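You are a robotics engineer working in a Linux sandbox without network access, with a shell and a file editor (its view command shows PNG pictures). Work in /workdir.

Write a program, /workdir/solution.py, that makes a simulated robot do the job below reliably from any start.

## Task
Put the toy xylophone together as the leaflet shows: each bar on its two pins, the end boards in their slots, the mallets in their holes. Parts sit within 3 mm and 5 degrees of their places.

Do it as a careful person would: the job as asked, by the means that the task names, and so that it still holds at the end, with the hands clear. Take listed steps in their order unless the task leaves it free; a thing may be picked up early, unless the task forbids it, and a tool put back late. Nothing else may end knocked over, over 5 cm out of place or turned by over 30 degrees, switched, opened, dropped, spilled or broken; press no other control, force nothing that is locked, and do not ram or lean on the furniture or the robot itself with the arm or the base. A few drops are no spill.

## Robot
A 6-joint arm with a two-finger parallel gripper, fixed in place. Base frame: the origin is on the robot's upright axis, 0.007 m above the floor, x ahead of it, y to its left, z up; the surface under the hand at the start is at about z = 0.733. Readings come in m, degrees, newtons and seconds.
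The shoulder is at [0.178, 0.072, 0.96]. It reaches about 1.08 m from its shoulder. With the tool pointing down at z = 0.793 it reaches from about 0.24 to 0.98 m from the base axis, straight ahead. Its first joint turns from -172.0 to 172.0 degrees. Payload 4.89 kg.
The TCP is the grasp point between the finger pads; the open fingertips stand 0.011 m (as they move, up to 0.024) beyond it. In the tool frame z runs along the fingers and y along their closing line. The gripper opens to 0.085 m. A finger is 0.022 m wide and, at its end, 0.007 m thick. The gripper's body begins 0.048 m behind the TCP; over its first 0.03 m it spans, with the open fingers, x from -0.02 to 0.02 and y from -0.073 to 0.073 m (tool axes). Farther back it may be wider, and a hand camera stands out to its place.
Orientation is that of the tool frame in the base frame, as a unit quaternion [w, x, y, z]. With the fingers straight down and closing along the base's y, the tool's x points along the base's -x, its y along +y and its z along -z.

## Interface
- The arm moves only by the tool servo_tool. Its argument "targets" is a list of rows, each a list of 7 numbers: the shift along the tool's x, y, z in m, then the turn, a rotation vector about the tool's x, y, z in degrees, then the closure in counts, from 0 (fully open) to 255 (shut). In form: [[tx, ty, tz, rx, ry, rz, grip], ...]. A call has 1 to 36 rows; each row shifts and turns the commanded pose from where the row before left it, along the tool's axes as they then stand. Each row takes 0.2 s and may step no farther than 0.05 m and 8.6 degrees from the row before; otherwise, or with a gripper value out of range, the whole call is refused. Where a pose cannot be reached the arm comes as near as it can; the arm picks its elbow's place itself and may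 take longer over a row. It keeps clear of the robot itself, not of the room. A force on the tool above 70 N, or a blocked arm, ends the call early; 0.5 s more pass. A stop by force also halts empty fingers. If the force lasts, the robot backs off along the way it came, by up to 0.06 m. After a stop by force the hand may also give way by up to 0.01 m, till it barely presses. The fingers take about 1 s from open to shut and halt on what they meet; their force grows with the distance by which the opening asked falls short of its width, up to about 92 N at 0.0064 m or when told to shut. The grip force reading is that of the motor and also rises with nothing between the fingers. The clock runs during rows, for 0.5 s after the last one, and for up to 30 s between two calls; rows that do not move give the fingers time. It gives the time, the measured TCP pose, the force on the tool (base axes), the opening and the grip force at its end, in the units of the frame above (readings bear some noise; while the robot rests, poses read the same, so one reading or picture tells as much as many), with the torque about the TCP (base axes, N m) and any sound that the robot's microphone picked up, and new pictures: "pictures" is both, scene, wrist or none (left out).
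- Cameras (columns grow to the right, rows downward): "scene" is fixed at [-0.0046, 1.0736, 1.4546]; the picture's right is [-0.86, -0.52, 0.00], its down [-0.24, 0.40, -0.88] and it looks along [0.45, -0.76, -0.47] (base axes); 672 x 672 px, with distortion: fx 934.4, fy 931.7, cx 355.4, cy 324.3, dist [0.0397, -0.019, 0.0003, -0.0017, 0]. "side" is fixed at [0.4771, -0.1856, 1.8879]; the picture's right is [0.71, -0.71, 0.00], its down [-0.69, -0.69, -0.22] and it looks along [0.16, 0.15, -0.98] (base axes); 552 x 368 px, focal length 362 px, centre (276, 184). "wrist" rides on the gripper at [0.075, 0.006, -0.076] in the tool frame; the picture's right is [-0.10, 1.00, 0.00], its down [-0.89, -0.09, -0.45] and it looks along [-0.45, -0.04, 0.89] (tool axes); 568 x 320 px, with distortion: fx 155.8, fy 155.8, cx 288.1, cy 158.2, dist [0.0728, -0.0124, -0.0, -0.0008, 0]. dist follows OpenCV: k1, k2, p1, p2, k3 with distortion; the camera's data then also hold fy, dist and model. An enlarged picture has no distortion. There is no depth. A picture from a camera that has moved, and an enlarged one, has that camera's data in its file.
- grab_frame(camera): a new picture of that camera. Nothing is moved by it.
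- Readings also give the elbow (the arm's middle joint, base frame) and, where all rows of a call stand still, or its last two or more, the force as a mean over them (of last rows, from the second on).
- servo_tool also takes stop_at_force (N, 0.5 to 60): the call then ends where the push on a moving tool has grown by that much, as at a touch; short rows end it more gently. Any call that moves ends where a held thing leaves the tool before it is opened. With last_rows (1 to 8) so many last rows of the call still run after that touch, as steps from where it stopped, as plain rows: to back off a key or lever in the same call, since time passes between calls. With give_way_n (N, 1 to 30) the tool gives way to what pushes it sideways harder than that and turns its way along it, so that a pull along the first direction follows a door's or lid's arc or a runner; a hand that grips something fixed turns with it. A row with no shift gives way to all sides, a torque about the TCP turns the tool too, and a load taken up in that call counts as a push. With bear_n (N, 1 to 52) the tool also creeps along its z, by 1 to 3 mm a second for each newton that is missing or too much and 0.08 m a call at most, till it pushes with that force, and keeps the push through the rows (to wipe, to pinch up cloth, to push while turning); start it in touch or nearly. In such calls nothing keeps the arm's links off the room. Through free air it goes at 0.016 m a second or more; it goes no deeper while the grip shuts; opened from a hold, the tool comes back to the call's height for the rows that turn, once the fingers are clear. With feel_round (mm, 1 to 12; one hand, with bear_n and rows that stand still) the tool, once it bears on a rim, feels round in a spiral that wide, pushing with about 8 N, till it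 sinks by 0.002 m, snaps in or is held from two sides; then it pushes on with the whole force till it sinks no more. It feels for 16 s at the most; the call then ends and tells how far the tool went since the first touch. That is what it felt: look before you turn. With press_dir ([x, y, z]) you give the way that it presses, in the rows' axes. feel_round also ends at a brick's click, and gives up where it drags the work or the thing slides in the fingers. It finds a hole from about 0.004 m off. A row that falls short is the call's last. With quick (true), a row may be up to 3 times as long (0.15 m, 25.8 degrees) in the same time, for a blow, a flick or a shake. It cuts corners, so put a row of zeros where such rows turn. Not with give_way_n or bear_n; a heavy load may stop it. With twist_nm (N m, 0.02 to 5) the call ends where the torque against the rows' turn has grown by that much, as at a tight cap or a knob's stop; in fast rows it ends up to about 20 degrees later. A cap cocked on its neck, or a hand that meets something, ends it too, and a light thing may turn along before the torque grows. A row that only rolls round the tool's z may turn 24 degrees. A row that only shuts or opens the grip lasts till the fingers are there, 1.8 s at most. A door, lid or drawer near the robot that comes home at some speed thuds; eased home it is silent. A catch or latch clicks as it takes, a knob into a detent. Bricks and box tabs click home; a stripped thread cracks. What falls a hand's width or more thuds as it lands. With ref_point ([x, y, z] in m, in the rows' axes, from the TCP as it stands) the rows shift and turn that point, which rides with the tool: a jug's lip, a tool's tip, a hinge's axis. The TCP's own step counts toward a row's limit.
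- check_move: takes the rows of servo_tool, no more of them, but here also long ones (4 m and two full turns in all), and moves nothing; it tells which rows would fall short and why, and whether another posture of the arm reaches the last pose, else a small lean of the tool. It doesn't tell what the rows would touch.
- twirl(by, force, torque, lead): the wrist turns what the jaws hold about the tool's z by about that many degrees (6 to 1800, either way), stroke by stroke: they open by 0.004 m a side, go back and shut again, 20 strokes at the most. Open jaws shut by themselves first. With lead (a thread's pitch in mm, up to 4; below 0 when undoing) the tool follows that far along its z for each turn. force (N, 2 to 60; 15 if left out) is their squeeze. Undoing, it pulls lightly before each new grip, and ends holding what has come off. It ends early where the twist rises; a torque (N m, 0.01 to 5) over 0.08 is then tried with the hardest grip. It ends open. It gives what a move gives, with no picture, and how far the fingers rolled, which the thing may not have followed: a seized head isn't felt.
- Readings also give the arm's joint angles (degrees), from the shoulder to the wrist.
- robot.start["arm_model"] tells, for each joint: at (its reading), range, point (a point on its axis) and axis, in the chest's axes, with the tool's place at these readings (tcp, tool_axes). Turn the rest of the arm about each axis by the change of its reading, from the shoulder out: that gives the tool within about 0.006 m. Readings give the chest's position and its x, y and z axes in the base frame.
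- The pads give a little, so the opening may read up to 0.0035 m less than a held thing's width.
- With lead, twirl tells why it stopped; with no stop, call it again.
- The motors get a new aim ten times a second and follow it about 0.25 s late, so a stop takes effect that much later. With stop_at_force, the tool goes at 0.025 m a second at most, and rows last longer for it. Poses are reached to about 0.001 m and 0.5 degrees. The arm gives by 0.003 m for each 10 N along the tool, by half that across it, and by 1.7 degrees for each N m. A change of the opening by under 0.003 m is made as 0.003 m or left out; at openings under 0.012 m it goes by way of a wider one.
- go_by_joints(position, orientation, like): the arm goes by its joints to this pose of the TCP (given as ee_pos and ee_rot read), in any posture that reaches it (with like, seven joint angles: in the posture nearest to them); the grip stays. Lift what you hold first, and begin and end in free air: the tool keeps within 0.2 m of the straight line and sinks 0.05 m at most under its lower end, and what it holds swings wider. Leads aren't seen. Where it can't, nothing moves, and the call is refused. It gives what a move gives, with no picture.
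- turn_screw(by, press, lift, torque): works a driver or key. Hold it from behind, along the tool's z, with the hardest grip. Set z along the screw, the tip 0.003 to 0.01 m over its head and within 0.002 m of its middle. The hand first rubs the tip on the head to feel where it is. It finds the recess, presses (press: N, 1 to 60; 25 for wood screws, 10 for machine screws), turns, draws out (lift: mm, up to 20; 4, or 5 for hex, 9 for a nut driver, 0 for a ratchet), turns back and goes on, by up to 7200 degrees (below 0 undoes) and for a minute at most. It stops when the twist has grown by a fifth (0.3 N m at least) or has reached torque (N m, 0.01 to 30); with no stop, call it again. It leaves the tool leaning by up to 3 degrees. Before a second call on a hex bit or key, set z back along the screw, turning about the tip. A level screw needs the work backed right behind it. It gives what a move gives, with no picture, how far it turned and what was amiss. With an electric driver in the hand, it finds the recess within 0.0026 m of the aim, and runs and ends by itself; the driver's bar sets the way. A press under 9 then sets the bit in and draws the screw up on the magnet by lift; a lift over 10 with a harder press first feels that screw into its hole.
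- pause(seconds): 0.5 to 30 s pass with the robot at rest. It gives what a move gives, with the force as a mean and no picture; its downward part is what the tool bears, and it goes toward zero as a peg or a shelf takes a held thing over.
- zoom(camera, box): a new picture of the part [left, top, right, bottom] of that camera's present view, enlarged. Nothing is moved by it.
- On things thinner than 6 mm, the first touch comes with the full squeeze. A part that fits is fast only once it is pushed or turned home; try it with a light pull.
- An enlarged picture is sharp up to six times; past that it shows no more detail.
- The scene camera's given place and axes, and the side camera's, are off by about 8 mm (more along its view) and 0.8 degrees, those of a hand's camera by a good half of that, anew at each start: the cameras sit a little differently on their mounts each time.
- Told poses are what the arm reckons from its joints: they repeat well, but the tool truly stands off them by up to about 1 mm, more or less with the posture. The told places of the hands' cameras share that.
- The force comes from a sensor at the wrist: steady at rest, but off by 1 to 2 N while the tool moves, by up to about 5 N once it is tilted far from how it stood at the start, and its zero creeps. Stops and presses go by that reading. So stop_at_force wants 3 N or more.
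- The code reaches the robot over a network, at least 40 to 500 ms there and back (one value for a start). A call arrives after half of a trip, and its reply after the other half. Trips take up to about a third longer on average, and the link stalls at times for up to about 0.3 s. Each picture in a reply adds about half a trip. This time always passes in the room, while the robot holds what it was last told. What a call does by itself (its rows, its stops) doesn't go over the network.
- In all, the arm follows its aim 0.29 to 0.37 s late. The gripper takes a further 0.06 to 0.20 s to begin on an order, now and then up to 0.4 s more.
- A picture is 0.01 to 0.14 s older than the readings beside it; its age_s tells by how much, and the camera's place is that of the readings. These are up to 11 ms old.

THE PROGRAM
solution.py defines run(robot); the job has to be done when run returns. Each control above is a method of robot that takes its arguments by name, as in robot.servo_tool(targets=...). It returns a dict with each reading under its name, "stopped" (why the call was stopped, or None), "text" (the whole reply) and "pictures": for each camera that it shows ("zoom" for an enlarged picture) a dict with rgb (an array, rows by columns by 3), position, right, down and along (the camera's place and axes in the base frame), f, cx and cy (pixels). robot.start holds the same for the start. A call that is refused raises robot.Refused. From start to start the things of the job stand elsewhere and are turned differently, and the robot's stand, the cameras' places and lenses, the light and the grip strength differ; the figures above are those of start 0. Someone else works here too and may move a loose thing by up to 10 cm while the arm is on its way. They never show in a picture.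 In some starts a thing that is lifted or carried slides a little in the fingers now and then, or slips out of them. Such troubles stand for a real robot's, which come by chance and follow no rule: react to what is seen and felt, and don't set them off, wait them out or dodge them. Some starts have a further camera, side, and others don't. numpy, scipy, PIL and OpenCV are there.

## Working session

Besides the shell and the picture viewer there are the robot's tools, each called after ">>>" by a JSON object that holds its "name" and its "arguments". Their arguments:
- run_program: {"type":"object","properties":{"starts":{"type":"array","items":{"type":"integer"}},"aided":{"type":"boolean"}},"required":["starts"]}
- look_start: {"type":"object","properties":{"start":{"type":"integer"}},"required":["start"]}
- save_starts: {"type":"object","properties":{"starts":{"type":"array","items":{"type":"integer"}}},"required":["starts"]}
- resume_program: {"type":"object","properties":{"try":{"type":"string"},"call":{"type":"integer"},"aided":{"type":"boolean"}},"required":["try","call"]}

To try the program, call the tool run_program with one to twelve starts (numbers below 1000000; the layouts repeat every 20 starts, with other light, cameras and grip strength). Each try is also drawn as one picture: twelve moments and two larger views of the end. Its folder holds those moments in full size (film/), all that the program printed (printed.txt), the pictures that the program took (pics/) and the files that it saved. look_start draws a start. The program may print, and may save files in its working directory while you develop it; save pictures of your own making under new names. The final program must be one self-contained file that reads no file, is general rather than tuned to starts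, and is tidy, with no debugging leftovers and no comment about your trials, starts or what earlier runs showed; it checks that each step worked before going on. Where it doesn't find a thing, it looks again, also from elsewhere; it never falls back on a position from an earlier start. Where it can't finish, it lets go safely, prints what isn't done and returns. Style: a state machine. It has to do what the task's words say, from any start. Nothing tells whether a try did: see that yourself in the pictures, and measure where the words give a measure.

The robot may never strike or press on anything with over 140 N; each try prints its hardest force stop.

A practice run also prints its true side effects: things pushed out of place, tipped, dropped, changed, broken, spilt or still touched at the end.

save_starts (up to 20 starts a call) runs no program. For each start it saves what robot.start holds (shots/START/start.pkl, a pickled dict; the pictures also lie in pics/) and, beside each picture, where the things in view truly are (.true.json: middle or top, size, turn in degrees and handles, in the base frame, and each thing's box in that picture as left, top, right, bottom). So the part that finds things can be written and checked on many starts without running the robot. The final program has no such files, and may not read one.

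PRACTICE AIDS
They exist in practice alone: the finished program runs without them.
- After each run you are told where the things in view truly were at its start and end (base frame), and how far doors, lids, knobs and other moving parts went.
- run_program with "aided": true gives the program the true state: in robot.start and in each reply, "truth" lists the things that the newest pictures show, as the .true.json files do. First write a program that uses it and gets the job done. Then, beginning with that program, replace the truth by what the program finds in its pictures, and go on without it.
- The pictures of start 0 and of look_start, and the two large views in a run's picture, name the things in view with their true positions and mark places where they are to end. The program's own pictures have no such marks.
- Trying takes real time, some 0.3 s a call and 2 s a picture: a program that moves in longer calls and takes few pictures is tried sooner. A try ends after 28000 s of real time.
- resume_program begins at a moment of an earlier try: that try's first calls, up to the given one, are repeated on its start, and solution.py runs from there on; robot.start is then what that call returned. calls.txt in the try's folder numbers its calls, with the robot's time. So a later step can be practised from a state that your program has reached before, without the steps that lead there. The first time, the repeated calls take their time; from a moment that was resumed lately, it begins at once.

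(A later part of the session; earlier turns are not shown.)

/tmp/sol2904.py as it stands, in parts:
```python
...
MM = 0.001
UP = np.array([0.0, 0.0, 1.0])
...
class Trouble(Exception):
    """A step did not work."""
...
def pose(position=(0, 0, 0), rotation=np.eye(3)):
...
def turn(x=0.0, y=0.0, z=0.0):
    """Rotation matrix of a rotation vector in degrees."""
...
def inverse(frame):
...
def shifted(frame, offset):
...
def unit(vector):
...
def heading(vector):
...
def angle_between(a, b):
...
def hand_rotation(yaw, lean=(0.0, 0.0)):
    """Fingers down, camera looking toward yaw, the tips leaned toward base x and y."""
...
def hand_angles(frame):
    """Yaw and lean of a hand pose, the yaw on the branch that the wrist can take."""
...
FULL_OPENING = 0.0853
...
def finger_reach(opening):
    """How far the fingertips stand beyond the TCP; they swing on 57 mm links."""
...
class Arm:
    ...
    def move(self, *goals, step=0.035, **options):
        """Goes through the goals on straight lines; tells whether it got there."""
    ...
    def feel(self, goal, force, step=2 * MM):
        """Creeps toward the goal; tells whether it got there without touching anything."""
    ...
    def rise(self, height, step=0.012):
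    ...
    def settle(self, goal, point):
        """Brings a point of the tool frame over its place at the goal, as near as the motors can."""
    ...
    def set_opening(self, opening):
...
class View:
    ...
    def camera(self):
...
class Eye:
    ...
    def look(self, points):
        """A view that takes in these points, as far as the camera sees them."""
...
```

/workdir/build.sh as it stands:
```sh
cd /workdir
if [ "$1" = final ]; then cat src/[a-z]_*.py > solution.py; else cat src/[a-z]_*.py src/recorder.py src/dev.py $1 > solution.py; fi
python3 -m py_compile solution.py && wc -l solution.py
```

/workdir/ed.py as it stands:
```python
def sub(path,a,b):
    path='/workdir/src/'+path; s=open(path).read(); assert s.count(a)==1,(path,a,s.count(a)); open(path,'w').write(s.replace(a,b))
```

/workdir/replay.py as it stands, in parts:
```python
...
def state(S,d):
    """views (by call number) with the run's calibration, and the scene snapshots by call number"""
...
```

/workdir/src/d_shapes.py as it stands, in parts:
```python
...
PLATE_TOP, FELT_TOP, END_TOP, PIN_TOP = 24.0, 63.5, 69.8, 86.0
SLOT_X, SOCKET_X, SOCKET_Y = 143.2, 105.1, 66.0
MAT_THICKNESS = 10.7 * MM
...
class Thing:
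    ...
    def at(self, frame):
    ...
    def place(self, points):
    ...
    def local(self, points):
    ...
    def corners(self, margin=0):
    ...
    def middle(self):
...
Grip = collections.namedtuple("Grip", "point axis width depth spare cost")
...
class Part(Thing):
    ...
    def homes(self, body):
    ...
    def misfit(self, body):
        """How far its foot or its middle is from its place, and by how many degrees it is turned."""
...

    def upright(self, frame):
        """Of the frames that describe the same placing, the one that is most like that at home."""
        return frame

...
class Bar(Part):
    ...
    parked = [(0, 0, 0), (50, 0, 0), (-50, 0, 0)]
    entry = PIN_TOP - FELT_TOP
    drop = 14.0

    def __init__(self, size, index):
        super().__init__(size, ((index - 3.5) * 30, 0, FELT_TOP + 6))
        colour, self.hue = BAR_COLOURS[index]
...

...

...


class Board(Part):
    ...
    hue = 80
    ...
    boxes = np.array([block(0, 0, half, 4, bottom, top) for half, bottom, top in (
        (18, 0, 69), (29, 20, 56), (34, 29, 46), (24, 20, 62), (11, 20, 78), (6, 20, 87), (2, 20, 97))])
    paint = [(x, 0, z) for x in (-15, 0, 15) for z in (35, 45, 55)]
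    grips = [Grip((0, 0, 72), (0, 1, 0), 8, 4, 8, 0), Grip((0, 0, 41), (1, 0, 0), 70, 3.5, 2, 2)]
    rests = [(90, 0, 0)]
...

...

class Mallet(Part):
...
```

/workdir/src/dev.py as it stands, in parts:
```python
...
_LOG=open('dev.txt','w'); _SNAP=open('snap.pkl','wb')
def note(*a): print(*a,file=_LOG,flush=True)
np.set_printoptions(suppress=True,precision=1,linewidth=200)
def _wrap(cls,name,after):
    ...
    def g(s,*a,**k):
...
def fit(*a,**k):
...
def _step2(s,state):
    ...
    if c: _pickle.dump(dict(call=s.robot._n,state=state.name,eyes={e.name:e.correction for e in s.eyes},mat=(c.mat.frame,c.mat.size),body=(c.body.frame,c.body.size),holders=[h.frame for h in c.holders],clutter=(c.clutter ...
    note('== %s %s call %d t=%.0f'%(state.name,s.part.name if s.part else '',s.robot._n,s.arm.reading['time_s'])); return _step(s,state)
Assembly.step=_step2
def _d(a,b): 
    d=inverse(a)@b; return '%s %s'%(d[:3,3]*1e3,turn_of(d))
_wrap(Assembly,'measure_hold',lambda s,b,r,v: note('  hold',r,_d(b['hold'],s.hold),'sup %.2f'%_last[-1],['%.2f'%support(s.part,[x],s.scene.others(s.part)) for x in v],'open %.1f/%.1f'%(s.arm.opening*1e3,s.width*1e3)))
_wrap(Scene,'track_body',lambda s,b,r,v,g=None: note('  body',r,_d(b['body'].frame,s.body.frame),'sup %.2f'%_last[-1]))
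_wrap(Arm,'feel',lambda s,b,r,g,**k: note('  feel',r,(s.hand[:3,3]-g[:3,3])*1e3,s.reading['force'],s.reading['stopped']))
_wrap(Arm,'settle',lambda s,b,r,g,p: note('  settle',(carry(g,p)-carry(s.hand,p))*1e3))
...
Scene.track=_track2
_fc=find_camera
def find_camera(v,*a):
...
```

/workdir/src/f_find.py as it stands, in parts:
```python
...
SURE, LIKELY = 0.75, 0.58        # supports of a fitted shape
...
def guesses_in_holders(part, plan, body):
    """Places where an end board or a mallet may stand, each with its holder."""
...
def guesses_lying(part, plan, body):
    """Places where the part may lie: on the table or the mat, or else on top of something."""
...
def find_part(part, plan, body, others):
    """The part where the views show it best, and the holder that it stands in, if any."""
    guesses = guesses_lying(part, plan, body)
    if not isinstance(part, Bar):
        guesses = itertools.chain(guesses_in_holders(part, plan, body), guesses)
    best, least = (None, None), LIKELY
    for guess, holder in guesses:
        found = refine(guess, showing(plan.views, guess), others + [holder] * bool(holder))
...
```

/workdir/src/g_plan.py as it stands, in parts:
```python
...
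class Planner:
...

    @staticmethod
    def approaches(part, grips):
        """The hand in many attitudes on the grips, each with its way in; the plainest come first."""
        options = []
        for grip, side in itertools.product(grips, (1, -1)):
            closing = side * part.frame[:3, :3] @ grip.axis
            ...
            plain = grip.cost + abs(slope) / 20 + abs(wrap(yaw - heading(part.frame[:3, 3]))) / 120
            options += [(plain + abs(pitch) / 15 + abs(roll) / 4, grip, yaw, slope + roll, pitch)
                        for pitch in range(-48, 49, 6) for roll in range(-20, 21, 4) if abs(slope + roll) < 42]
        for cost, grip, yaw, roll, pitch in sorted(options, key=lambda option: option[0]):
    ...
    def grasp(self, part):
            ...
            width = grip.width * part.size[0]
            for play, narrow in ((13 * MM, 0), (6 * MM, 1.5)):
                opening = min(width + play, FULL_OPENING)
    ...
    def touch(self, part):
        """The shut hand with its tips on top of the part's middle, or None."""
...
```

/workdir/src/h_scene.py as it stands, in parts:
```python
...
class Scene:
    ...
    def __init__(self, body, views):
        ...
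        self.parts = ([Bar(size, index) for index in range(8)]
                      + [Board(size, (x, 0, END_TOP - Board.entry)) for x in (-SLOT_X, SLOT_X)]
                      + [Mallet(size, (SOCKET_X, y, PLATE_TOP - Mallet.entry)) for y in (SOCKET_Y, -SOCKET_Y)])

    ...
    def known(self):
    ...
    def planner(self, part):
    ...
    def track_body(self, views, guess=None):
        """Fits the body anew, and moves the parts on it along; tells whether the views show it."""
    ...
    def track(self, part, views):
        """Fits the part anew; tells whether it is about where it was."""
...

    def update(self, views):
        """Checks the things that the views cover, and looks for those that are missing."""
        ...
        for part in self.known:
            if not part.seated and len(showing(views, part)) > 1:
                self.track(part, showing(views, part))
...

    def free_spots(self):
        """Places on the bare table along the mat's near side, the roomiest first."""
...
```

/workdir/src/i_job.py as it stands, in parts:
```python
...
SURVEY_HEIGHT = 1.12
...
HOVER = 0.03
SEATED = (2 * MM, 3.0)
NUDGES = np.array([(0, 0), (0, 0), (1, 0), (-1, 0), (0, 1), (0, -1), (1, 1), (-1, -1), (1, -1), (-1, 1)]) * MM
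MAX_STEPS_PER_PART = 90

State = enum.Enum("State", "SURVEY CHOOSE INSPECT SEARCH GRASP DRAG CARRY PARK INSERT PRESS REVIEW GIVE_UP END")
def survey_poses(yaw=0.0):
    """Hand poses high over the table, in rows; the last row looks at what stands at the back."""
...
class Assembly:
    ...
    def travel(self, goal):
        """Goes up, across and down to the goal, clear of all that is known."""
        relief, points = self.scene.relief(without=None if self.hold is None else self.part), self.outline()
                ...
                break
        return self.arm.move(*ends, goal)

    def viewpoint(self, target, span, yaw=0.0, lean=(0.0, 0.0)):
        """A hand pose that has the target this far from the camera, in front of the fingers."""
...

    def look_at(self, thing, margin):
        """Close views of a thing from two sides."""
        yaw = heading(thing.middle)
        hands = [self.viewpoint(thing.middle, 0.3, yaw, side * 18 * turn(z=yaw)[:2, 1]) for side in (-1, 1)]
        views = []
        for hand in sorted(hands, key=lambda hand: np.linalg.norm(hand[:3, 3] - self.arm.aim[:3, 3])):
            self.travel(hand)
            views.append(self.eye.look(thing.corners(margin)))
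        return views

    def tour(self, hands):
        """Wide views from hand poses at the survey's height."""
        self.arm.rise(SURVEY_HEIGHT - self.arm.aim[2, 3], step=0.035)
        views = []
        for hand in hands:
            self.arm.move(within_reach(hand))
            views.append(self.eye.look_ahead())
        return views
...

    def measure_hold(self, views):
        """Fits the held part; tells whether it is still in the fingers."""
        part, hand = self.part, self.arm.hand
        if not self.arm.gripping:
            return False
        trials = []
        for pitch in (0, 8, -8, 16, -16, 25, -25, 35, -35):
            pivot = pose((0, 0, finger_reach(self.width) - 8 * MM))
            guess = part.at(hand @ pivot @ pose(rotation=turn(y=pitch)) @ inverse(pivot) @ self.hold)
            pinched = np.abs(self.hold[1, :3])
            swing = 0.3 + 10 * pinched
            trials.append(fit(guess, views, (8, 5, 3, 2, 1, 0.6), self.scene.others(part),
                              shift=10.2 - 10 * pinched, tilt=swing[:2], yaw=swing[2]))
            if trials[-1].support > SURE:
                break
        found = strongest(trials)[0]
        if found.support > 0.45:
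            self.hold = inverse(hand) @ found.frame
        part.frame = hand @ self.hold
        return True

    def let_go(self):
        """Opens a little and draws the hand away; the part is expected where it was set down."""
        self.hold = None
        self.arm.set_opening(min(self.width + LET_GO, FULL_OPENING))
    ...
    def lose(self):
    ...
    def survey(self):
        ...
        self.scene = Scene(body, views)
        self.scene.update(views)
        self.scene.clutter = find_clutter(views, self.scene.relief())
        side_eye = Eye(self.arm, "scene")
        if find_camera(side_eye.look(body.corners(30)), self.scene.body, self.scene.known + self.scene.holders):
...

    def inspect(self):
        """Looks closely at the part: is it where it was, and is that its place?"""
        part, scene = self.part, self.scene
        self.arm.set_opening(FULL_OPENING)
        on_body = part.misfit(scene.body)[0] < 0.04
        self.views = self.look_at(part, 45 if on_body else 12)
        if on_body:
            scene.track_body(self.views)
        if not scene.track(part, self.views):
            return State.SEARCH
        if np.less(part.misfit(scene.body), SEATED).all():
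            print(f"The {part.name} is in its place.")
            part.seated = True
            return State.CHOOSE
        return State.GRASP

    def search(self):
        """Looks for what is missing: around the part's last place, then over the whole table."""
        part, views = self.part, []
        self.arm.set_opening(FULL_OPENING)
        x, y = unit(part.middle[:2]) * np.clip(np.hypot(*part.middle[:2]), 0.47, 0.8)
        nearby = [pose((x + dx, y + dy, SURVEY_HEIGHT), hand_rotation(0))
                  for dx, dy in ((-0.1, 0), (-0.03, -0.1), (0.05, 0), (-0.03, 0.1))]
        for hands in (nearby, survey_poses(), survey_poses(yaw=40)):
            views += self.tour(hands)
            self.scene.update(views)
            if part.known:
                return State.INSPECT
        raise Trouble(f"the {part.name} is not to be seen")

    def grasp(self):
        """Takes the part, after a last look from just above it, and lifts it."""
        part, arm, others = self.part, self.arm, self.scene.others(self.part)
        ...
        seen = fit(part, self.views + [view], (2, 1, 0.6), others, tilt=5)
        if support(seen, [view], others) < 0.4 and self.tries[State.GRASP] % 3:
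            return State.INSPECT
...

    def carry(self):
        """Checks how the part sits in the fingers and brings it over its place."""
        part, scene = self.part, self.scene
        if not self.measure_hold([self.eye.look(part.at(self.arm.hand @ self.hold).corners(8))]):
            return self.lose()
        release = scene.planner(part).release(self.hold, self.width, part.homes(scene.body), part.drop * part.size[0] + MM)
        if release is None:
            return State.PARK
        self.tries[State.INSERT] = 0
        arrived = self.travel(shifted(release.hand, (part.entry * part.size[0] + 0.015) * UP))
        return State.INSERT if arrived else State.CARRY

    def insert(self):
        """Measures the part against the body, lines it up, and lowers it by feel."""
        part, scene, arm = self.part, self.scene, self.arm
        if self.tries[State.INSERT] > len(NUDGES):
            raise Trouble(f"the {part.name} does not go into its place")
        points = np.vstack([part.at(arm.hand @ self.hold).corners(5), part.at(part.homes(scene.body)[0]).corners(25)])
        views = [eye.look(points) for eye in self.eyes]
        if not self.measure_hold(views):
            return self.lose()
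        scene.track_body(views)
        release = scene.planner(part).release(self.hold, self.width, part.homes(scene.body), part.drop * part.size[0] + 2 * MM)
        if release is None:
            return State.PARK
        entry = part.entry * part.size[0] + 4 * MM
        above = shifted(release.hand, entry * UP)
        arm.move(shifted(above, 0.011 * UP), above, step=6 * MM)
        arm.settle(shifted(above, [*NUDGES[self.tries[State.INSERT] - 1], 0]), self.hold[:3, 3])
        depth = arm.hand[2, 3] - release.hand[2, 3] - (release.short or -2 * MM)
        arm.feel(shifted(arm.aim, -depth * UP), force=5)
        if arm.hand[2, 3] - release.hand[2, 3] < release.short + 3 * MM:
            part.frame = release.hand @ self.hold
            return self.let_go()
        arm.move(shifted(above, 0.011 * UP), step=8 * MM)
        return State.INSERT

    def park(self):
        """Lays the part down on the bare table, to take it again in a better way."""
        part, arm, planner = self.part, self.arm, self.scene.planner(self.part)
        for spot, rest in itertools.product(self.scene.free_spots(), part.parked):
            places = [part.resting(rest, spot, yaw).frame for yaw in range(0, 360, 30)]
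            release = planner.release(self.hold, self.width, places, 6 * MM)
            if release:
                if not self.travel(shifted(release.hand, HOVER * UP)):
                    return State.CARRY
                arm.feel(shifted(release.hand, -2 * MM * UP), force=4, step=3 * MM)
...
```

```bash
cd /workdir && python3 - <<'E'
from ed import sub
sub('d_shapes.py','''SLOT_X, SOCKET_X''','''BAR_SEAT, SLOT_FLOOR, SOCKET_FLOOR = 64.2, 50.4, 4.0
SLOT_X, SOCKET_X''')
sub('d_shapes.py','entry = PIN_TOP - FELT_TOP','entry = PIN_TOP - BAR_SEAT')
sub('d_shapes.py','0, FELT_TOP + 6))','0, BAR_SEAT + 6))')
sub('d_shapes.py','''    def upright(self, frame):
        """Of the''','''    def guided(self, body):
        """Whether it sits in a hole or on pins, and so can only move along its own z axis."""
        return angle_between(self.frame[:3, 2], UP) < 10

    def upright(self, frame):
        """Of the''')
sub('d_shapes.py','''    def upright(self, frame):
        return frame if''','''    def guided(self, body):
        x, y, z = body.local(self.frame[:3, 3]) - self.home
        return np.hypot(x, y) < 2.5 and z < self.entry - 4 and self.misfit(body)[1] < 10

    def upright(self, frame):
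        return frame if''')
sub('d_shapes.py','''        (18, 0, 69), (29, 20, 56), (34, 29, 46), (24, 20, 62), (11, 20, 78), (6, 20, 87), (2, 20, 97))])''',
'''        (18, 0, 71), (30, 20, 57), (34, 31, 44), (24, 20, 64), (11, 20, 80), (6, 20, 88), (2, 20, 97))])''')
sub('d_shapes.py','Grip((0, 0, 41), (1, 0, 0), 70','Grip((0, 0, 38), (1, 0, 0), 70')
sub('g_plan.py','''    @staticmethod
    def approaches(part, grips):
        """The hand in many attitudes on the grips, each with its way in; the plainest come first."""
        options = []
''','''    def approaches(self, part, grips):
        """The hand in many attitudes on the grips, each with its way in; the plainest come first."""
        options, rolls = [], [0] if part.guided(self.body) else range(-20, 21, 4)
''')
sub('g_plan.py','abs(roll) / 4, grip','abs(roll) / 2, grip')
sub('g_plan.py','for roll in range(-20, 21, 4) if','for roll in rolls if')
sub('g_plan.py','(6 * MM, 1.5)','(6 * MM, 0.8)')
sub('h_scene.py','(x, 0, END_TOP - Board.entry)','(x, 0, SLOT_FLOOR)')
sub('h_scene.py','(SOCKET_X, y, PLATE_TOP - Mallet.entry)','(SOCKET_X, y, SOCKET_FLOOR)')
sub('h_scene.py','''    def update(self, views):''','''    def update(self, views, held=None):''')
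sub('h_scene.py','''            if not part.seated and len(''','''            if not part.seated and part is not held and len(''')
sub('h_scene.py','''    def free_spots(self):''','''    def pair_up(self):
        """Gives each of two like parts the nearer home."""
        for a, b in (self.parts[8:10], self.parts[10:]):
            if a.known and b.known and (a.middle - b.middle) @ (self.body.place(a.home) - self.body.place(b.home)) < 0:
                a.frame, b.frame = b.frame, a.frame

    def free_spots(self):''')
sub('f_find.py','''    guesses = guesses_lying(part, plan, body)
    if not isinstance(part, Bar):
        guesses = itertools.chain(guesses_in_holders(part, plan, body), guesses)
    best, least = (None, None), LIKELY
    for guess, holder in guesses:''','''    at_home = [(part.at(part.homes(body)[0]), None)]
    in_holders = [] if isinstance(part, Bar) else guesses_in_holders(part, plan, body)
    best, least = (None, None), LIKELY
    for guess, holder in itertools.chain(at_home, in_holders, guesses_lying(part, plan, body)):''')
s=open('src/i_job.py').read()
def rep(a,b):
    global s
    assert s.count(a)==1,a; s=s.replace(a,b)
def method(name,new):
    global s
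    i=s.index('    def %s(self'%name); j=s.index('\n\n',i)
    s=s[:i]+new.rstrip('\n')+s[j:]
rep('SEATED = (2 * MM, 3.0)','SEATED = (2.5 * MM, 4.0)')
rep('MAX_STEPS_PER_PART = 90','''SLIDES = sorted(itertools.product(range(-4, 5), (-2, -1, 0, 1, 2), (0, 1)), key=np.linalg.norm)
MAX_STEPS_PER_PART = 60''')
rep('''        return self.arm.move(*ends, goal)''','''        return self.arm.move(*ends) and (np.allclose(ends[1], goal) or self.arm.feel(goal, force=8, step=5 * MM))''')
rep('"""Goes up, across and down to the goal, clear of all that is known."""','"""Goes up and across, clear of all that is known, and down to the goal by feel."""')
method('look_at','''    def look_at(self, thing, margin):
        """Close views of a thing from two sides, and on the body also from the fixed camera."""
        yaw = heading(thing.middle)
        hands = [self.viewpoint(thing.middle, 0.3, yaw, side * 18 * turn(z=yaw)[:2, 1]) for side in (-1, 1)]
        views = []
        for hand in sorted(hands, key=lambda hand: np.linalg.norm(hand[:3, 3] - self.arm.aim[:3, 3])):
            self.travel(hand)
            views.append(self.eye.look(thing.corners(margin)))
        if np.all(np.abs(self.scene.body.local(thing.middle)[:2]) < (160, 80)):
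            views += [eye.look(thing.corners(margin)) for eye in self.eyes[1:]]
        return views
''')
rep('''        self.arm.rise(SURVEY_HEIGHT - self.arm.aim[2, 3], step=0.035)
        views = []
''','''        self.arm.rise(SURVEY_HEIGHT - self.arm.aim[2, 3], step=0.035)
        if self.hold is None:
            self.arm.set_opening(FULL_OPENING)
        views = []
''')
method('measure_hold','''    def measure_hold(self, views):
        """Fits the held part, which may have slid and swung in the plane of the pads."""
        part, hand, others = self.part, self.arm.hand, self.scene.others(self.part)
        pivot, pinched = pose((0, 0, finger_reach(self.width) - 8 * MM)), np.abs(self.hold[1, :3])
        swing, hold, least = 0.3 + 10 * pinched, self.hold, 0.45
        for pitch, x, z in SLIDES:
            slid = hand @ pivot @ pose((8 * x * MM, 0, 7 * z * MM), turn(y=6 * pitch)) @ inverse(pivot) @ hold
            found = fit(part.at(slid), views, (5, 3, 2, 1, 0.6), others,
                        shift=10.2 - 10 * pinched, tilt=swing[:2], yaw=swing[2])
            if found.support > least:
                self.hold, least = inverse(hand) @ found.frame, found.support + 0.03
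            if least > 0.88:
                break
        part.frame = hand @ self.hold

    def release(self):
        """How the held part goes into its place, and the hand pose that has it high over that."""
        part, body = self.part, self.scene.body
        release = self.scene.planner(part).release(self.hold, self.width, part.homes(body), (part.drop + 2) * part.size[0])
        if release is None:
            return None, None
        lowest = part.at(release.hand @ self.hold).corners()[:, 2].min()
        return release, shifted(release.hand, (body.place(PIN_TOP * UP)[2] + 0.02 - lowest) * UP)
''')
rep('''        self.scene.update(views)
        self.scene.clutter''','''        self.scene.update(views)
        self.scene.pair_up()
        self.scene.clutter''')
method('inspect','''    def inspect(self):
        """Looks closely at the part: is it where it was, and is that its place?"""
        part, scene = self.part, self.scene
        self.views = self.look_at(part, 10)
        if part.misfit(scene.body)[0] < 0.04:
            scene.track_body(self.views)
        if not scene.track(part, self.views):
            return State.SEARCH
        if np.less(part.misfit(scene.body), SEATED).all():
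            print(f"The {part.name} is in its place.")
            part.seated = True
            return State.CHOOSE
        sticks = isinstance(part, Bar) and part.guided(scene.body)
        return State.PRESS if sticks and self.tries[State.PRESS] < 2 else State.GRASP
''')
method('search','''    def search(self):
        """Looks for what has moved: around the hand, then over the whole table."""
        scene, held, views = self.scene, None if self.hold is None else self.part, []
        spot = self.part.middle[:2] if self.part.frame[2, 3] else self.arm.aim[:2, 3]
        x, y = unit(spot) * np.clip(np.hypot(*spot), 0.47, 0.8)
        nearby = [pose((x + dx, y + dy, SURVEY_HEIGHT), hand_rotation(0))
                  for dx, dy in ((-0.1, 0), (-0.03, -0.1), (0.05, 0), (-0.03, 0.1))]
        for hands in (nearby, survey_poses(), survey_poses(yaw=40)):
            views += self.tour(hands)
            scene.update(views, held)
            if len(scene.known) == len(scene.parts):
                break
        if not self.part.known:
            raise Trouble(f"the {self.part.name} is not to be seen")
        return State.CARRY if held else State.INSPECT
''')
rep('''        if support(seen, [view], others) < 0.4 and''','''        if support(seen, [view], others) < 0.65 and''')
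method('carry','''    def carry(self):
        """Brings the part over its place."""
        if not self.arm.gripping:
            return self.lose()
        release, hover = self.release()
        if release is None:
            return State.PARK
        self.tries[State.INSERT] = 0
        return State.INSERT if self.travel(hover) or not self.arm.gripping else State.SEARCH
''')
method('insert','''    def insert(self):
        """Measures the part against the body, lines it up, and lowers it by feel."""
        part, scene, arm = self.part, self.scene, self.arm
        if not arm.gripping:
            return self.lose()
        points = np.vstack([part.at(arm.hand @ self.hold).corners(8), part.at(part.homes(scene.body)[0]).corners(8)])
        views = [eye.look(points) for eye in self.eyes]
        self.measure_hold(views)
        if not scene.track_body(views) and not self.tries[State.SEARCH] % 2:
            return State.SEARCH
        release, hover = self.release()
        if release is None or self.tries[State.INSERT] > len(NUDGES):
            return State.PARK
        above = shifted(release.hand, [*NUDGES[self.tries[State.INSERT] - 1], part.entry * part.size[0] + 4 * MM])
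        if arm.move(hover, step=0.01) and arm.feel(above, force=6, step=5 * MM):
            arm.settle(above, self.hold[:3, 3])
            depth = arm.hand[2, 3] - release.hand[2, 3] - (release.short or -2 * MM)
            arm.feel(shifted(arm.aim, -depth * UP), force=5)
        if arm.hand[2, 3] - release.hand[2, 3] < release.short + 3 * MM:
            part.frame = release.hand @ self.hold
            return self.let_go()
        arm.move(hover, step=8 * MM)
        return State.INSERT

    def press(self):
        """Pushes down a bar that sticks on its pins."""
        part, arm = self.part, self.arm
        hand = self.scene.planner(part).touch(part)
        arm.set_opening(0)
        if hand is not None and self.travel(shifted(hand, 0.01 * UP)):
            arm.feel(shifted(hand, -part.entry * MM * UP), force=8)
            arm.rise(HOVER)
        return State.INSPECT
''')
open('src/i_job.py','w').write(s)
s=open('src/dev.py').read()
rep("note('  hold',r,_d(b['hold'],s.hold),'sup %.2f'%_last[-1],","note('  hold',_d(b['hold'],s.hold),")
rep("_fc=find_camera","""_sup=support
def support(*a,**k):
    r=_sup(*a,**k)
    if _sys._getframe(1).f_code.co_name=='grasp': note('  hover sup %.2f'%r,_d(JOB.part.frame,a[0].frame))
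    return r
_fc=find_camera""")
rep("note('== %s %s call %d t=%.0f'%(state.name,s.part.name if s.part else '',s.robot._n,s.arm.reading['time_s']))","note('== %s %s call %d t=%.0f real=%.0f'%(state.name,s.part.name if s.part else '',s.robot._n,s.arm.reading['time_s'],_time.time()-_T0))")
rep("def note(","_T0=_time.time()\ndef note(")
rep("_wrap(Arm,'feel',lambda s,b,r,g,**k: note('  feel',r,(s.hand[:3,3]-g[:3,3])*1e3,s.reading['force'],s.reading['stopped']))","_wrap(Arm,'feel',lambda s,b,r,g,**k: r or note('  TOUCH',k['force'],(s.hand[:3,3]-g[:3,3])*1e3,s.reading['force'],str(s.reading['stopped'])[:60]))\n_wrap(Assembly,'release',lambda s,b,r: note('  release',r[0] and 'short %.1f ang %s'%(r[0].short*1e3,hand_angles(r[0].hand))))")
open('src/dev.py','w').write(s)
E
bash build.sh && cat t13.py && time bash par.sh t13.py | cut -c1-250
```

```text
1513 solution.py
from data import *
S=module(); MM=1e-3
for i in range(int(sys.argv[1]),20,2):
    bf,sz,mf,ms,H,PF=pickle.load(open(f'cal/scene{i}.pkl','rb')); t0=time.time()
    b=S.Body(bf,sz); mat=S.Mat(mf,ms); H=[S.Holder(h,sz) for h in H]
    parts=[S.Bar(sz,k) for k in range(8)]+[S.Board(sz,(x,0,S.END_TOP-20)) for x in (-S.SLOT_X,S.SLOT_X)]+[S.Mallet(sz,(S.SOCKET_X,y,4)) for y in (66,-66)]
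    for p,f in zip(parts,PF): p.frame=f
    o=[]
    for p in parts:
        R=S.Relief(bf[2,3]-S.MAT_THICKNESS,[b,mat]+H+[q for q in parts if q is not p]); P=S.Planner(R,b)
        g=P.grasp(p)
        if g is None: o.append('%s NONE slide %s %s'%(p.name,P.slide(p),P.touch(p) is not None)); continue
        hold=S.held_pose(p,g.hand,g.grip); r=P.release(hold,g.width,p.homes(b),p.drop*sz[0])
        if g.cost>2: o.append('%s c%.1f off%d ang%s op%.0f tip%.1f %s'%(p.name[:4],g.cost,g.grip.point[0],np.round(S.hand_angles(g.hand)),(g.opening-g.width)*1e3,p.local(S.carry(g.hand,(0,0,S.finger_reach(g.width))))[2],'short %.1f'%(r.short*1e3) if r else 'PARK'))
        p.frame=p.homes(b)[0]
    print(i,' | '.join(o),'t %.1f'%(time.time()-t0))
0 blue c2.6 off8 ang[-18.  18.  -4.] op13 tip-0.3 short 11.2 t 1.1
1  t 1.0
2 end  c2.2 off0 ang[-4.  0.  0.] op13 tip68.0 short 0.0 | end  c2.4 off0 ang[-12.   0.   0.] op13 tip68.0 short 0.0 t 1.1
3 blue c5.3 off24 ang[84.  3. -0.] op6 tip-3.5 short 12.5 | purp c5.9 off-40 ang[21. 28. 11.] op13 tip2.0 short 10.7 | end  c2.6 off0 ang[ 35. -20. -14.] op13 tip72.5 short 0.0 | end  c2.7 off0 ang[ -2. -24.   1.] op13 tip72.5 short 0.0 t 1.4
4 teal c2.9 off0 ang[-76.   5.   1.] op13 tip-3.5 short 11.4 | blue c2.9 off-40 ang[-35.   0.   1.] op13 tip-3.5 short 13.9 | purp c4.3 off40 ang[-9. 12.  0.] op13 tip-1.4 short 11.4 t 1.0
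5 red  c5.0 off-56 ang[ 3. 12.  3.] op13 tip-1.0 short 0.1 | purp c3.5 off-24 ang[-2.  0.  1.] op6 tip-3.5 short 11.1 t 1.2
6 oran c5.1 off-56 ang[24. 11.  4.] op13 tip-1.4 short 11.3 | gree c2.7 off-32 ang[11. -0.  2.] op13 tip-3.5 short 13.8 | blue c2.8 off-32 ang[-1. -0. -3.] op13 tip-3.5 short 13.8 t 1.3
7 red  c2.7 off-8 ang[-149.    3.    6.] op13 tip-2.2 short 5.1 | oran c11.9 off0 ang[-85.  18.   2.] op6 tip1.6 short 5.4 | end  c2.6 off0 ang[ 0. 24.  0.] op13 tip72.7 short 0.0 | end  c3.1 off0 ang[ 1.  6. -0.] op13 tip72.8 short 0.0 t 2.1
8 end  c2.7 off0 ang[6. 6. 1.] op13 tip72.5 short 0.0 | end  c3.0 off0 ang[15. 17.  4.] op13 tip72.6 short 0.0 t 0.9
9 red  c9.2 off0 ang[-87.  13.   1.] op13 tip-0.0 short 0.8 | oran c10.8 off-8 ang[90. 14. 12.] op13 tip2.0 short 7.9 | yell c7.0 off48 ang[ 4.  0. -4.] op13 tip-1.0 short 11.3 t 2.1
10 red  c7.0 off0 ang[-86.  -9. -13.] op13 tip-1.1 short 4.9 | yell c2.1 off32 ang[11. -0.  0.] op13 tip-3.5 short 13.0 | teal c3.4 off0 ang[-60.   5.   3.] op13 tip-2.6 short 10.1 | purp c3.9 off0 ang[64. -4. 28.] op13 tip1.2 short 11.4 | end  c2.4 
11 blue c2.8 off-40 ang[-4.  0.  3.] op13 tip-3.5 short 11.9 | end  c2.6 off0 ang[-7. 24. -3.] op13 tip72.6 short 0.0 | end  c2.7 off0 ang[ -1. -18.   0.] op13 tip72.4 short 0.0 t 1.0
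12 yell c4.6 off48 ang[-3. 12.  1.] op13 tip-1.1 short 10.2 | end  c2.5 off0 ang[-52.  -3.   5.] op13 tip71.5 short 0.0 t 1.1
13 red  c3.3 off48 ang[-6. -0. -1.] op13 tip-3.5 short 13.8 t 1.0
14 red  c2.1 off0 ang[-4. -1. -9.] op13 tip-1.5 short 2.3 | purp c5.1 off0 ang[86.  3. -0.] op13 tip-0.5 short 7.4 | pink c2.3 off-16 ang[-14.  -6.  -1.] op13 tip-2.3 short 11.9 | end  c2.3 off0 ang[-31.   5.  -3.] op13 tip71.9 short 0.0 | end  c2.1 
15 oran c3.2 off16 ang[-10.  18.  -2.] op13 tip0.1 short 10.0 | teal c2.8 off0 ang[19. 23.  7.] op13 tip1.3 short 10.0 t 1.1
16 blue c4.2 off0 ang[-27.   1.   3.] op13 tip-3.5 short 10.3 | end  c3.3 off0 ang[ 6. 30.  3.] op13 tip73.7 short 0.0 t 1.0
17 end  c2.2 off0 ang[-14.  -0.  -0.] op13 tip71.3 short 0.0 | end  c2.3 off0 ang[-3.  6. -0.] op13 tip71.5 short 0.0 t 1.0
18 yell c6.5 off40 ang[-12.  35.  -8.] op13 tip2.5 short 11.4 | teal c3.7 off0 ang[ 0. -0. 14.] op13 tip0.5 short 7.2 | blue c8.7 off-16 ang[-84.  11.   1.] op13 tip0.8 short 9.4 t 2.1
19 oran c5.9 off56 ang[-19.   7.   0.] op6 tip-1.6 short 10.3 t 1.2
real	0m13.311s
user	0m24.703s
sys	0m0.920s
```

>>> {"name": "run_program", "arguments": {"starts": [0,1,2,3], "aided": true}}

```text
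start 0: the program ran to its end; ended at 1023 s after 516 calls; force stops 0; side effects: xy mallet2 on the floor; picture: runs/009_start0/film.png
truly, at the start (base frame, m): xylophone body middle [0.596, 0.096, 0.789], turned -78.0 degrees; red xylophone bar middle [0.521, -0.204, 0.75], turned -42.0 degrees; orange xylophone bar middle [0.55, 0.431, 0.75], turned 6.0 degrees; yellow xylophone bar middle [0.675, -0.285, 0.75], turned 137.0 degrees; green xylophone bar middle [0.718, 0.22, 0.75], turned -27.0 degrees; teal xylophone bar middle [0.546, 0.323, 0.75], turned 90.0 degrees; blue xylophone bar middle [0.574, -0.098, 0.75], turned 72.0 degrees; purple xylophone bar middle [0.839, 0.254, 0.739], turned 103.0 degrees; pink xylophone bar middle [0.453, -0.351, 0.739], turned 67.0 degrees; gold end board middle [0.671, 0.42, 0.8], turned 81.0 degrees; toy mallet middle [0.659, 0.347, 0.818], turned 148.0 degrees; gold end board middle [0.71, -0.167, 0.8], turned -81.0 degrees; toy mallet middle [0.699, -0.095, 0.818], turned -156.0 degrees
truly, at the end (base frame, m): xylophone body middle [0.596, 0.096, 0.789], turned -78.0 degrees; red xylophone bar middle [0.573, 0.203, 0.817], turned -78.0 degrees; orange xylophone bar middle [0.58, 0.173, 0.817], turned -79.0 degrees; yellow xylophone bar middle [0.587, 0.141, 0.817], turned 102.0 degrees; green xylophone bar middle [0.593, 0.111, 0.817], turned -77.0 degrees; teal xylophone bar middle [0.6, 0.081, 0.817], turned 102.0 degrees; blue xylophone bar middle [0.606, 0.05, 0.817], turned 102.0 degrees; purple xylophone bar middle [0.613, 0.019, 0.817], turned 102.0 degrees; pink xylophone bar middle [0.62, -0.012, 0.817], turned 102.0 degrees; gold end board middle [0.565, 0.243, 0.847], turned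 103.0 degrees; toy mallet middle [0.687, 0.003, 0.819], turned 107.0 degrees; gold end board middle [0.628, -0.051, 0.847], turned -78.0 degrees; toy mallet middle [0.007, -0.437, 0.003], turned -23.0 degrees; holding block middle [0.705, -0.136, 0.757], turned 99.0 degrees; grey felt board middle [0.62, 0.107, 0.738], turned -85.0 degrees
The red bar is in its place.
The orange bar is in its place.
The yellow bar is in its place.
The green bar is in its place.
The teal bar is in its place.
The blue bar is in its place.
The purple bar is in its place.
The pink bar is in its place.
The end board is in its place.
The end board is in its place.
The mallet is in its place.
The mallet is in its place.
The mallet is in its place.
Trouble: there is no room for the fingers at the mallet.
Not in place: mallet

start 1: the program ran to its end; ended at 1919 s after 1012 calls; force stops 0; side effects: none; picture: runs/009_start1/film.png
truly, at the start (base frame, m): xylophone body middle [0.632, 0.098, 0.797], turned -88.0 degrees; red xylophone bar middle [0.599, 0.324, 0.758], turned -105.0 degrees; orange xylophone bar middle [0.624, -0.168, 0.758], turned -106.0 degrees; yellow xylophone bar middle [0.792, 0.202, 0.758], turned -178.0 degrees; green xylophone bar middle [0.623, -0.354, 0.748], turned 102.0 degrees; teal xylophone bar middle [0.62, 0.492, 0.758], turned 100.0 degrees; blue xylophone bar middle [0.485, -0.088, 0.748], turned 179.0 degrees; purple xylophone bar middle [0.759, 0.509, 0.758], turned 69.0 degrees; pink xylophone bar middle [0.762, -0.277, 0.758], turned 93.0 degrees; gold end board middle [0.753, 0.344, 0.808], turned -80.0 degrees; toy mallet middle [0.741, 0.415, 0.826], turned -18.0 degrees; gold end board middle [0.776, -0.202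, 0.808], turned -95.0 degrees; toy mallet middle [0.781, -0.129, 0.826], turned -25.0 degrees
truly, at the end (base frame, m): xylophone body middle [0.633, 0.098, 0.797], turned -88.0 degrees; red xylophone bar middle [0.629, 0.206, 0.825], turned -89.0 degrees; orange xylophone bar middle [0.631, 0.175, 0.825], turned -89.0 degrees; yellow xylophone bar middle [0.631, 0.145, 0.825], turned 92.0 degrees; green xylophone bar middle [0.633, 0.114, 0.825], turned 92.0 degrees; teal xylophone bar middle [0.634, 0.082, 0.825], turned 92.0 degrees; blue xylophone bar middle [0.634, 0.05, 0.825], turned -88.0 degrees; purple xylophone bar middle [0.636, 0.02, 0.825], turned 91.0 degrees; pink xylophone bar middle [0.636, -0.012, 0.825], turned 92.0 degrees; gold end board middle [0.628, 0.246, 0.855], turned -88.0 degrees; toy mallet middle [0.548, -0.014, 0.798], turned -82.0 degrees; gold end board middle [0.638, -0.05, 0.855], turned -88.0 degrees; toy mallet middle [0.704, -0.01, 0.827], turned -78.0 degrees; holding block middle [0.778, -0.171, 0.765], turned 86.0 degrees; grey felt board middle [0.672, 0.108, 0.747], turned -87.0 degrees
The red bar is in its place.
The orange bar is in its place.
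The yellow bar is in its place.
The green bar is in its place.
The teal bar is in its place.
The blue bar is in its place.
The purple bar is in its place.
The pink bar is in its place.
The end board is in its place.
The end board is in its place.
The mallet is in its place.
The mallet is in its place.
The mallet is in its place.
The mallet is in its place.
Trouble: too many tries with the mallet.
Not in place: mallet

start 2: the program ran to its end; ended at 924 s after 435 calls; force stops 0; side effects: none; picture: runs/009_start2/film.png
truly, at the start (base frame, m): xylophone body middle [0.565, 0.045, 0.796], turned -82.0 degrees; red xylophone bar middle [0.731, 0.026, 0.759], turned -66.0 degrees; orange xylophone bar middle [0.461, 0.27, 0.759], turned -82.0 degrees; yellow xylophone bar middle [0.66, 0.418, 0.759], turned 127.0 degrees; green xylophone bar middle [0.658, -0.338, 0.759], turned 102.0 degrees; teal xylophone bar middle [0.562, 0.418, 0.759], turned 138.0 degrees; blue xylophone bar middle [0.515, -0.21, 0.759], turned 141.0 degrees; purple xylophone bar middle [0.725, 0.192, 0.759], turned 150.0 degrees; pink xylophone bar middle [0.529, -0.333, 0.759], turned 20.0 degrees; gold end board middle [0.655, 0.249, 0.807], turned -94.0 degrees; toy mallet middle [0.659, 0.319, 0.824], turned 165.0 degrees; gold end board middle [0.706, -0.202, 0.807], turned 79.0 degrees; toy mallet middle [0.692, -0.272, 0.824], turned -65.0 degrees; holding block middle [0.7, -0.232, 0.765], turned -101.0 degrees; grey felt board middle [0.613, 0.026, 0.747], turned -84.0 degrees
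truly, at the end (base frame, m): xylophone body middle [0.565, 0.045, 0.796], turned -82.0 degrees; red xylophone bar middle [0.55, 0.151, 0.823], turned -82.0 degrees; orange xylophone bar middle [0.553, 0.119, 0.823], turned -82.0 degrees; yellow xylophone bar middle [0.558, 0.09, 0.823], turned 98.0 degrees; green xylophone bar middle [0.562, 0.059, 0.823], turned 98.0 degrees; teal xylophone bar middle [0.566, 0.03, 0.823], turned 98.0 degrees; blue xylophone bar middle [0.571, 0.001, 0.823], turned 98.0 degrees; purple xylophone bar middle [0.575, -0.031, 0.823], turned 99.0 degrees; pink xylophone bar middle [0.58, -0.06, 0.823], turned 99.0 degrees; gold end board middle [0.544, 0.188, 0.853], turned -82.0 degrees; toy mallet middle [0.646, -0.051, 0.825], turned 111.0 degrees; gold end board middle [0.585, -0.099, 0.853], turned 98.0 degrees; toy mallet middle [0.513, -0.069, 0.825], turned -73.0 degrees; grey felt board middle [0.613, 0.026, 0.747], turned -84.0 degrees; holding block middle [0.657, 0.279, 0.765], turned 86.0 degrees
The red bar is in its place.
The orange bar is in its place.
The yellow bar is in its place.
The green bar is in its place.
The teal bar is in its place.
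The blue bar is in its place.
The purple bar is in its place.
The pink bar is in its place.
The end board is in its place.
The end board is in its place.
The mallet is in its place.
The mallet is in its place.
The purple bar is in its place.
The mallet is in its place.
The purple bar is in its place.
The mallet is in its place.
Not in place: purple bar, mallet, mallet

start 3: the program ran to its end; ended at 840 s after 445 calls; force stops 0; side effects: none; picture: runs/009_start3/film.png
truly, at the start (base frame, m): xylophone body middle [0.64, 0.062, 0.786], turned -92.0 degrees; red xylophone bar middle [0.702, -0.383, 0.739], turned 96.0 degrees; orange xylophone bar middle [0.6, 0.454, 0.749], turned -21.0 degrees; yellow xylophone bar middle [0.594, 0.316, 0.749], turned -170.0 degrees; green xylophone bar middle [0.573, -0.218, 0.749], turned 166.0 degrees; teal xylophone bar middle [0.854, 0.071, 0.739], turned -173.0 degrees; blue xylophone bar middle [0.755, 0.182, 0.749], turned -5.0 degrees; purple xylophone bar middle [0.651, -0.127, 0.749], turned 111.0 degrees; pink xylophone bar middle [0.94, 0.011, 0.739], turned 51.0 degrees; gold end board middle [0.728, 0.342, 0.797], turned 125.0 degrees; toy mallet middle [0.768, 0.285, 0.814], turned 8.0 degrees; gold end board middle [0.776, -0.235, 0.797], turned -91.0 degrees; toy mallet middle [0.778, -0.165, 0.814], turned 18.0 degrees
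truly, at the end (base frame, m): xylophone body middle [0.64, 0.062, 0.786], turned -92.0 degrees; red xylophone bar middle [0.644, 0.166, 0.813], turned 88.0 degrees; orange xylophone bar middle [0.643, 0.136, 0.813], turned -92.0 degrees; yellow xylophone bar middle [0.642, 0.107, 0.813], turned 88.0 degrees; green xylophone bar middle [0.641, 0.078, 0.813], turned -92.0 degrees; teal xylophone bar middle [0.64, 0.047, 0.813], turned -92.0 degrees; blue xylophone bar middle [0.638, 0.018, 0.813], turned -93.0 degrees; purple xylophone bar middle [0.638, -0.013, 0.813], turned 87.0 degrees; pink xylophone bar middle [0.636, -0.042, 0.813], turned 88.0 degrees; gold end board middle [0.645, 0.205, 0.842], turned 88.0 degrees; toy mallet middle [0.57, -0.04, 0.815], turned -37.0 degrees; gold end board middle [0.635, -0.08, 0.842], turned -92.0 degrees; toy mallet middle [0.702, -0.045, 0.815], turned 14.0 degrees; grey felt board middle [0.682, 0.07, 0.738], turned -89.0 degrees; holding block middle [0.745, 0.318, 0.756], turned -55.0 degrees
The red bar is in its place.
The orange bar is in its place.
The yellow bar is in its place.
The green bar is in its place.
The teal bar is in its place.
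The blue bar is in its place.
The purple bar is in its place.
The pink bar is in its place.
The end board is in its place.
The end board is in its place.
The mallet is in its place.
The mallet is in its place.
The green bar is in its place.
The mallet is in its place.
The green bar is in its place.
The teal bar is in its place.
The blue bar is in its place.
Not in place: green bar
```

```bash
cd /workdir && awk '/CHOOSE end board/{n++} n>=2' runs/009_start0/dev.txt | cut -c1-150 | head -90
```

```text
== CHOOSE end board call 359 t=722 real=721
== INSPECT mallet call 359 t=722 real=721
  track mallet True [-1.9  1.7 -1.2] [  0.7   0.8 -17.2] sup 0.93 misfit 344.7 0.4 tilt 0.4
== GRASP mallet call 363 t=730 real=728
  grasp c0.1 (0, 0, 122) ang[23.2  0.1 -0.3] op13
  settle [ 0.2 -0.   0.8]
  hover sup 0.98 [-0.1  0.1 -0.1] [ 0.1  0.1 -7.3]
== CARRY mallet call 370 t=745 real=739
  release short 0.0 ang [-17.7   0.2  -0.1]
== INSERT mallet call 372 t=753 real=747
  hold [ 0.6 -0.5  0.4] [-0.1  0.   0. ] ['0.94', '0.88'] open 27.2/27.2
  body True [0.2 0.1 0. ] [0. 0. 0.] sup 0.69
  release short 0.0 ang [-17.7   0.1  -0.1]
  settle [-0.2  0.4  0.6]
  TOUCH 5 [ 0.1 -0.2  4.3] [-0.1, -0.2, 1.1] stopped in row 14: the force on the tool changed by as much 
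== INSPECT mallet call 380 t=768 real=761
  body True [-0.1  0.1  0. ] [ 0.   0.  -0.2] sup 0.66
  track mallet True [-0.6  0.2  2.1] [  0.    0.3 -11.6] sup 0.96 misfit 2.2 0.3 tilt 0.3
== CHOOSE mallet call 385 t=775 real=768
== INSPECT mallet call 385 t=775 real=768
  track mallet True [ 2.2  0.7 -1.5] [  0.4  -0.9 -18.3] sup 0.92 misfit 162.5 0.5 tilt 0.5
== GRASP mallet call 389 t=782 real=774
  grasp c0.1 (0, 0, 122) ang[-13.5  -0.1  -0.5] op13
  settle [ 0.1 -0.1  0.6]
  hover sup 0.92 [-0.2 -0.1  0.1] [-0.1  0.1 -9.2]
== CARRY mallet call 396 t=796 real=784
  release short 0.0 ang [-17.9   0.2  -0.1]
== INSERT mallet call 398 t=803 real=791
  hold [-0.4 -0.4  0.6] [ 0.1 -0.1  0. ] ['0.95', '0.91'] open 27.2/27.2
  body True [-0.1 -0.1  0. ] [0.  0.  0.2] sup 0.68
  release short 0.0 ang [-17.8   0.1   0.1]
  settle [ 0.1 -0.2  1.2]
  TOUCH 5 [ 0.1 -0.1  4.2] [0.6, -0.2, 2.2] stopped in row 13: the force on the tool changed by as much 
== INSPECT mallet call 406 t=818 real=805
  body True [0.2 0.1 0. ] [0. 0. 0.] sup 0.58
  track mallet True [0.2 0.7 2. ] [ 0.2 -0.3 -9.3] sup 0.98 misfit 2.1 0.4 tilt 0.4
== CHOOSE mallet call 411 t=824 real=812
== REVIEW mallet call 411 t=824 real=812
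  body True [ 0.  -0.2  0. ] [ 0.  0. -0.] sup 0.67
  track red bar True [0.1 0.4 0.1] [ 0.1  0.  -0. ] sup 0.96 misfit 0.6 0.4 tilt 0.4
  track orange bar True [-0.1  0.7  0.3] [ 0.9 -0.1  0.1] sup 0.98 misfit 0.7 0.9 tilt 0.4
  track yellow bar True [-0.1  0.5  0.2] [ 0.2 -0.1  0. ] sup 0.96 misfit 0.6 0.3 tilt 0.3
  track green bar True [-0.1  0.4 -0.1] [ 0.3 -0.  -0.1] sup 0.88 misfit 0.8 0.7 tilt 0.5
  track teal bar True [-0.1  0.7  0.4] [ 0.6 -0.1  0.1] sup 0.89 misfit 0.9 0.3 tilt 0.3
  track blue bar True [ 0.1 -0.6  0.2] [-0.4  0.   0.1] sup 0.96 misfit 0.7 0.6 tilt 0.5
  track purple bar True [-0.1  0.4  0.2] [ 0.4 -0.   0. ] sup 0.96 misfit 0.5 0.5 tilt 0.5
  track pink bar True [ 0.  -0.4  0.1] [ 0.2 -0.1 -0.1] sup 0.97 misfit 0.5 0.9 tilt 0.9
  track end board True [ 0.  -0.7  0. ] [-0.9 -0.2 -0.6] sup 0.87 misfit 0.7 0.5 tilt 0.3
  track end board True [-0.   0.3 -0.3] [ 0.1 -0.3 -0.1] sup 0.90 misfit 0.9 0.5 tilt 0.5
  track mallet True [ 2.7  0.4 -0.4] [ 0.1 -1.5  6.6] sup 0.91 misfit 2.7 1.2 tilt 1.2
  track mallet True [ -2.2 -16.9   0.8] [-7.6  1.4  6.1] sup 0.81 misfit 16.8 7.5 tilt 7.5
== CHOOSE mallet call 416 t=831 real=819
== INSPECT mallet call 416 t=831 real=819
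  body True [0.2 0.3 0. ] [ 0.   0.  -0.1] sup 0.65
  track mallet True [-3.  -0.   0.4] [-0.1  1.6 -9.4] sup 0.97 misfit 2.1 0.4 tilt 0.4
== CHOOSE mallet call 421 t=838 real=825
== INSPECT mallet call 421 t=838 real=825
  body True [-0.5 -0.2  0. ] [0.  0.  0.2] sup 0.65
  track mallet True [0.7 3.1 0.3] [  1.6  -0.2 -11.7] sup 0.59 misfit 13.4 5.9 tilt 5.9
== GRASP mallet call 426 t=845 real=832
  grasp c0.4 (0, 0, 122) ang[-2.8  0.2  5. ] op13
  settle [-0.2  0.2 -0.1]
  hover sup 0.60 [0.1 0.2 0.3] [ 0.1 -0.  -3. ]
== INSPECT mallet call 430 t=852 real=836
  body True [0.2 0.1 0. ] [ 0.  0. -0.] sup 0.54
  track mallet True [ 0.   0.8 -0.2] [  0.3   0.  -16.9] sup 0.67 misfit 12.9 5.6 tilt 5.6
== GRASP mallet call 435 t=858 real=843
  grasp c0.4 (0, 0, 122) ang[-4.7  0.4  4.7] op13
  settle [0.1 0.3 0.5]
  hover sup 0.52 [ 0.1 -0.1  0.5] [-0.  -0.1 -1.5]
== INSPECT mallet call 439 t=864 real=847
  body True [0.1 0.1 0. ] [ 0.  0. -0.] sup 0.61
  track mallet True [ 0.2 -1.3  0. ] [-0.6 -0.2 -6. ] sup 0.67 misfit 14.2 6.2 tilt 6.2
== GRASP mallet call 444 t=871 real=854
  grasp c0.5 (0, 0, 122) ang[ 4.2 -0.4  5.7] op13
  settle [0.2 0.5 0.1]
  hover sup 0.55 [ 0.1 -0.1  0.4] [ 0.  -0.1 -2. ]
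== CARRY mallet call 453 t=887 real=866
  release short 0.0 ang [-17.8   2.3  -0.8]
== INSERT mallet call 455 t=895 real=872
  hold [-19.7  -0.1   0.9] [ 0.2  8.6 -0. ] ['0.52', '0.44'] open 27.2/27.2
  body True [-0.1  0.   0. ] [ 0.  0. -0.] sup 0.68
  release short 0.0 ang [-17.8  -5.7   2.1]
  settle [ 0.5 -0.3  0.1]
== INSPECT mallet call 465 t=916 real=895
  body True [-0.3 -0.2  0. ] [0.  0.  0.1] sup 0.76
  track mallet False [0. 0. 0.] [0. 0. 0.] sup 0.16 misfit 0.2 0.0 tilt 0.0
== SEARCH mallet call 470 t=923 real=903
  body True [-0.1 -0.3  0. ] [0. 0. 0.] sup 0.71
  find mallet 0.61 [687.7   4.7 799. ] tilt 3
```

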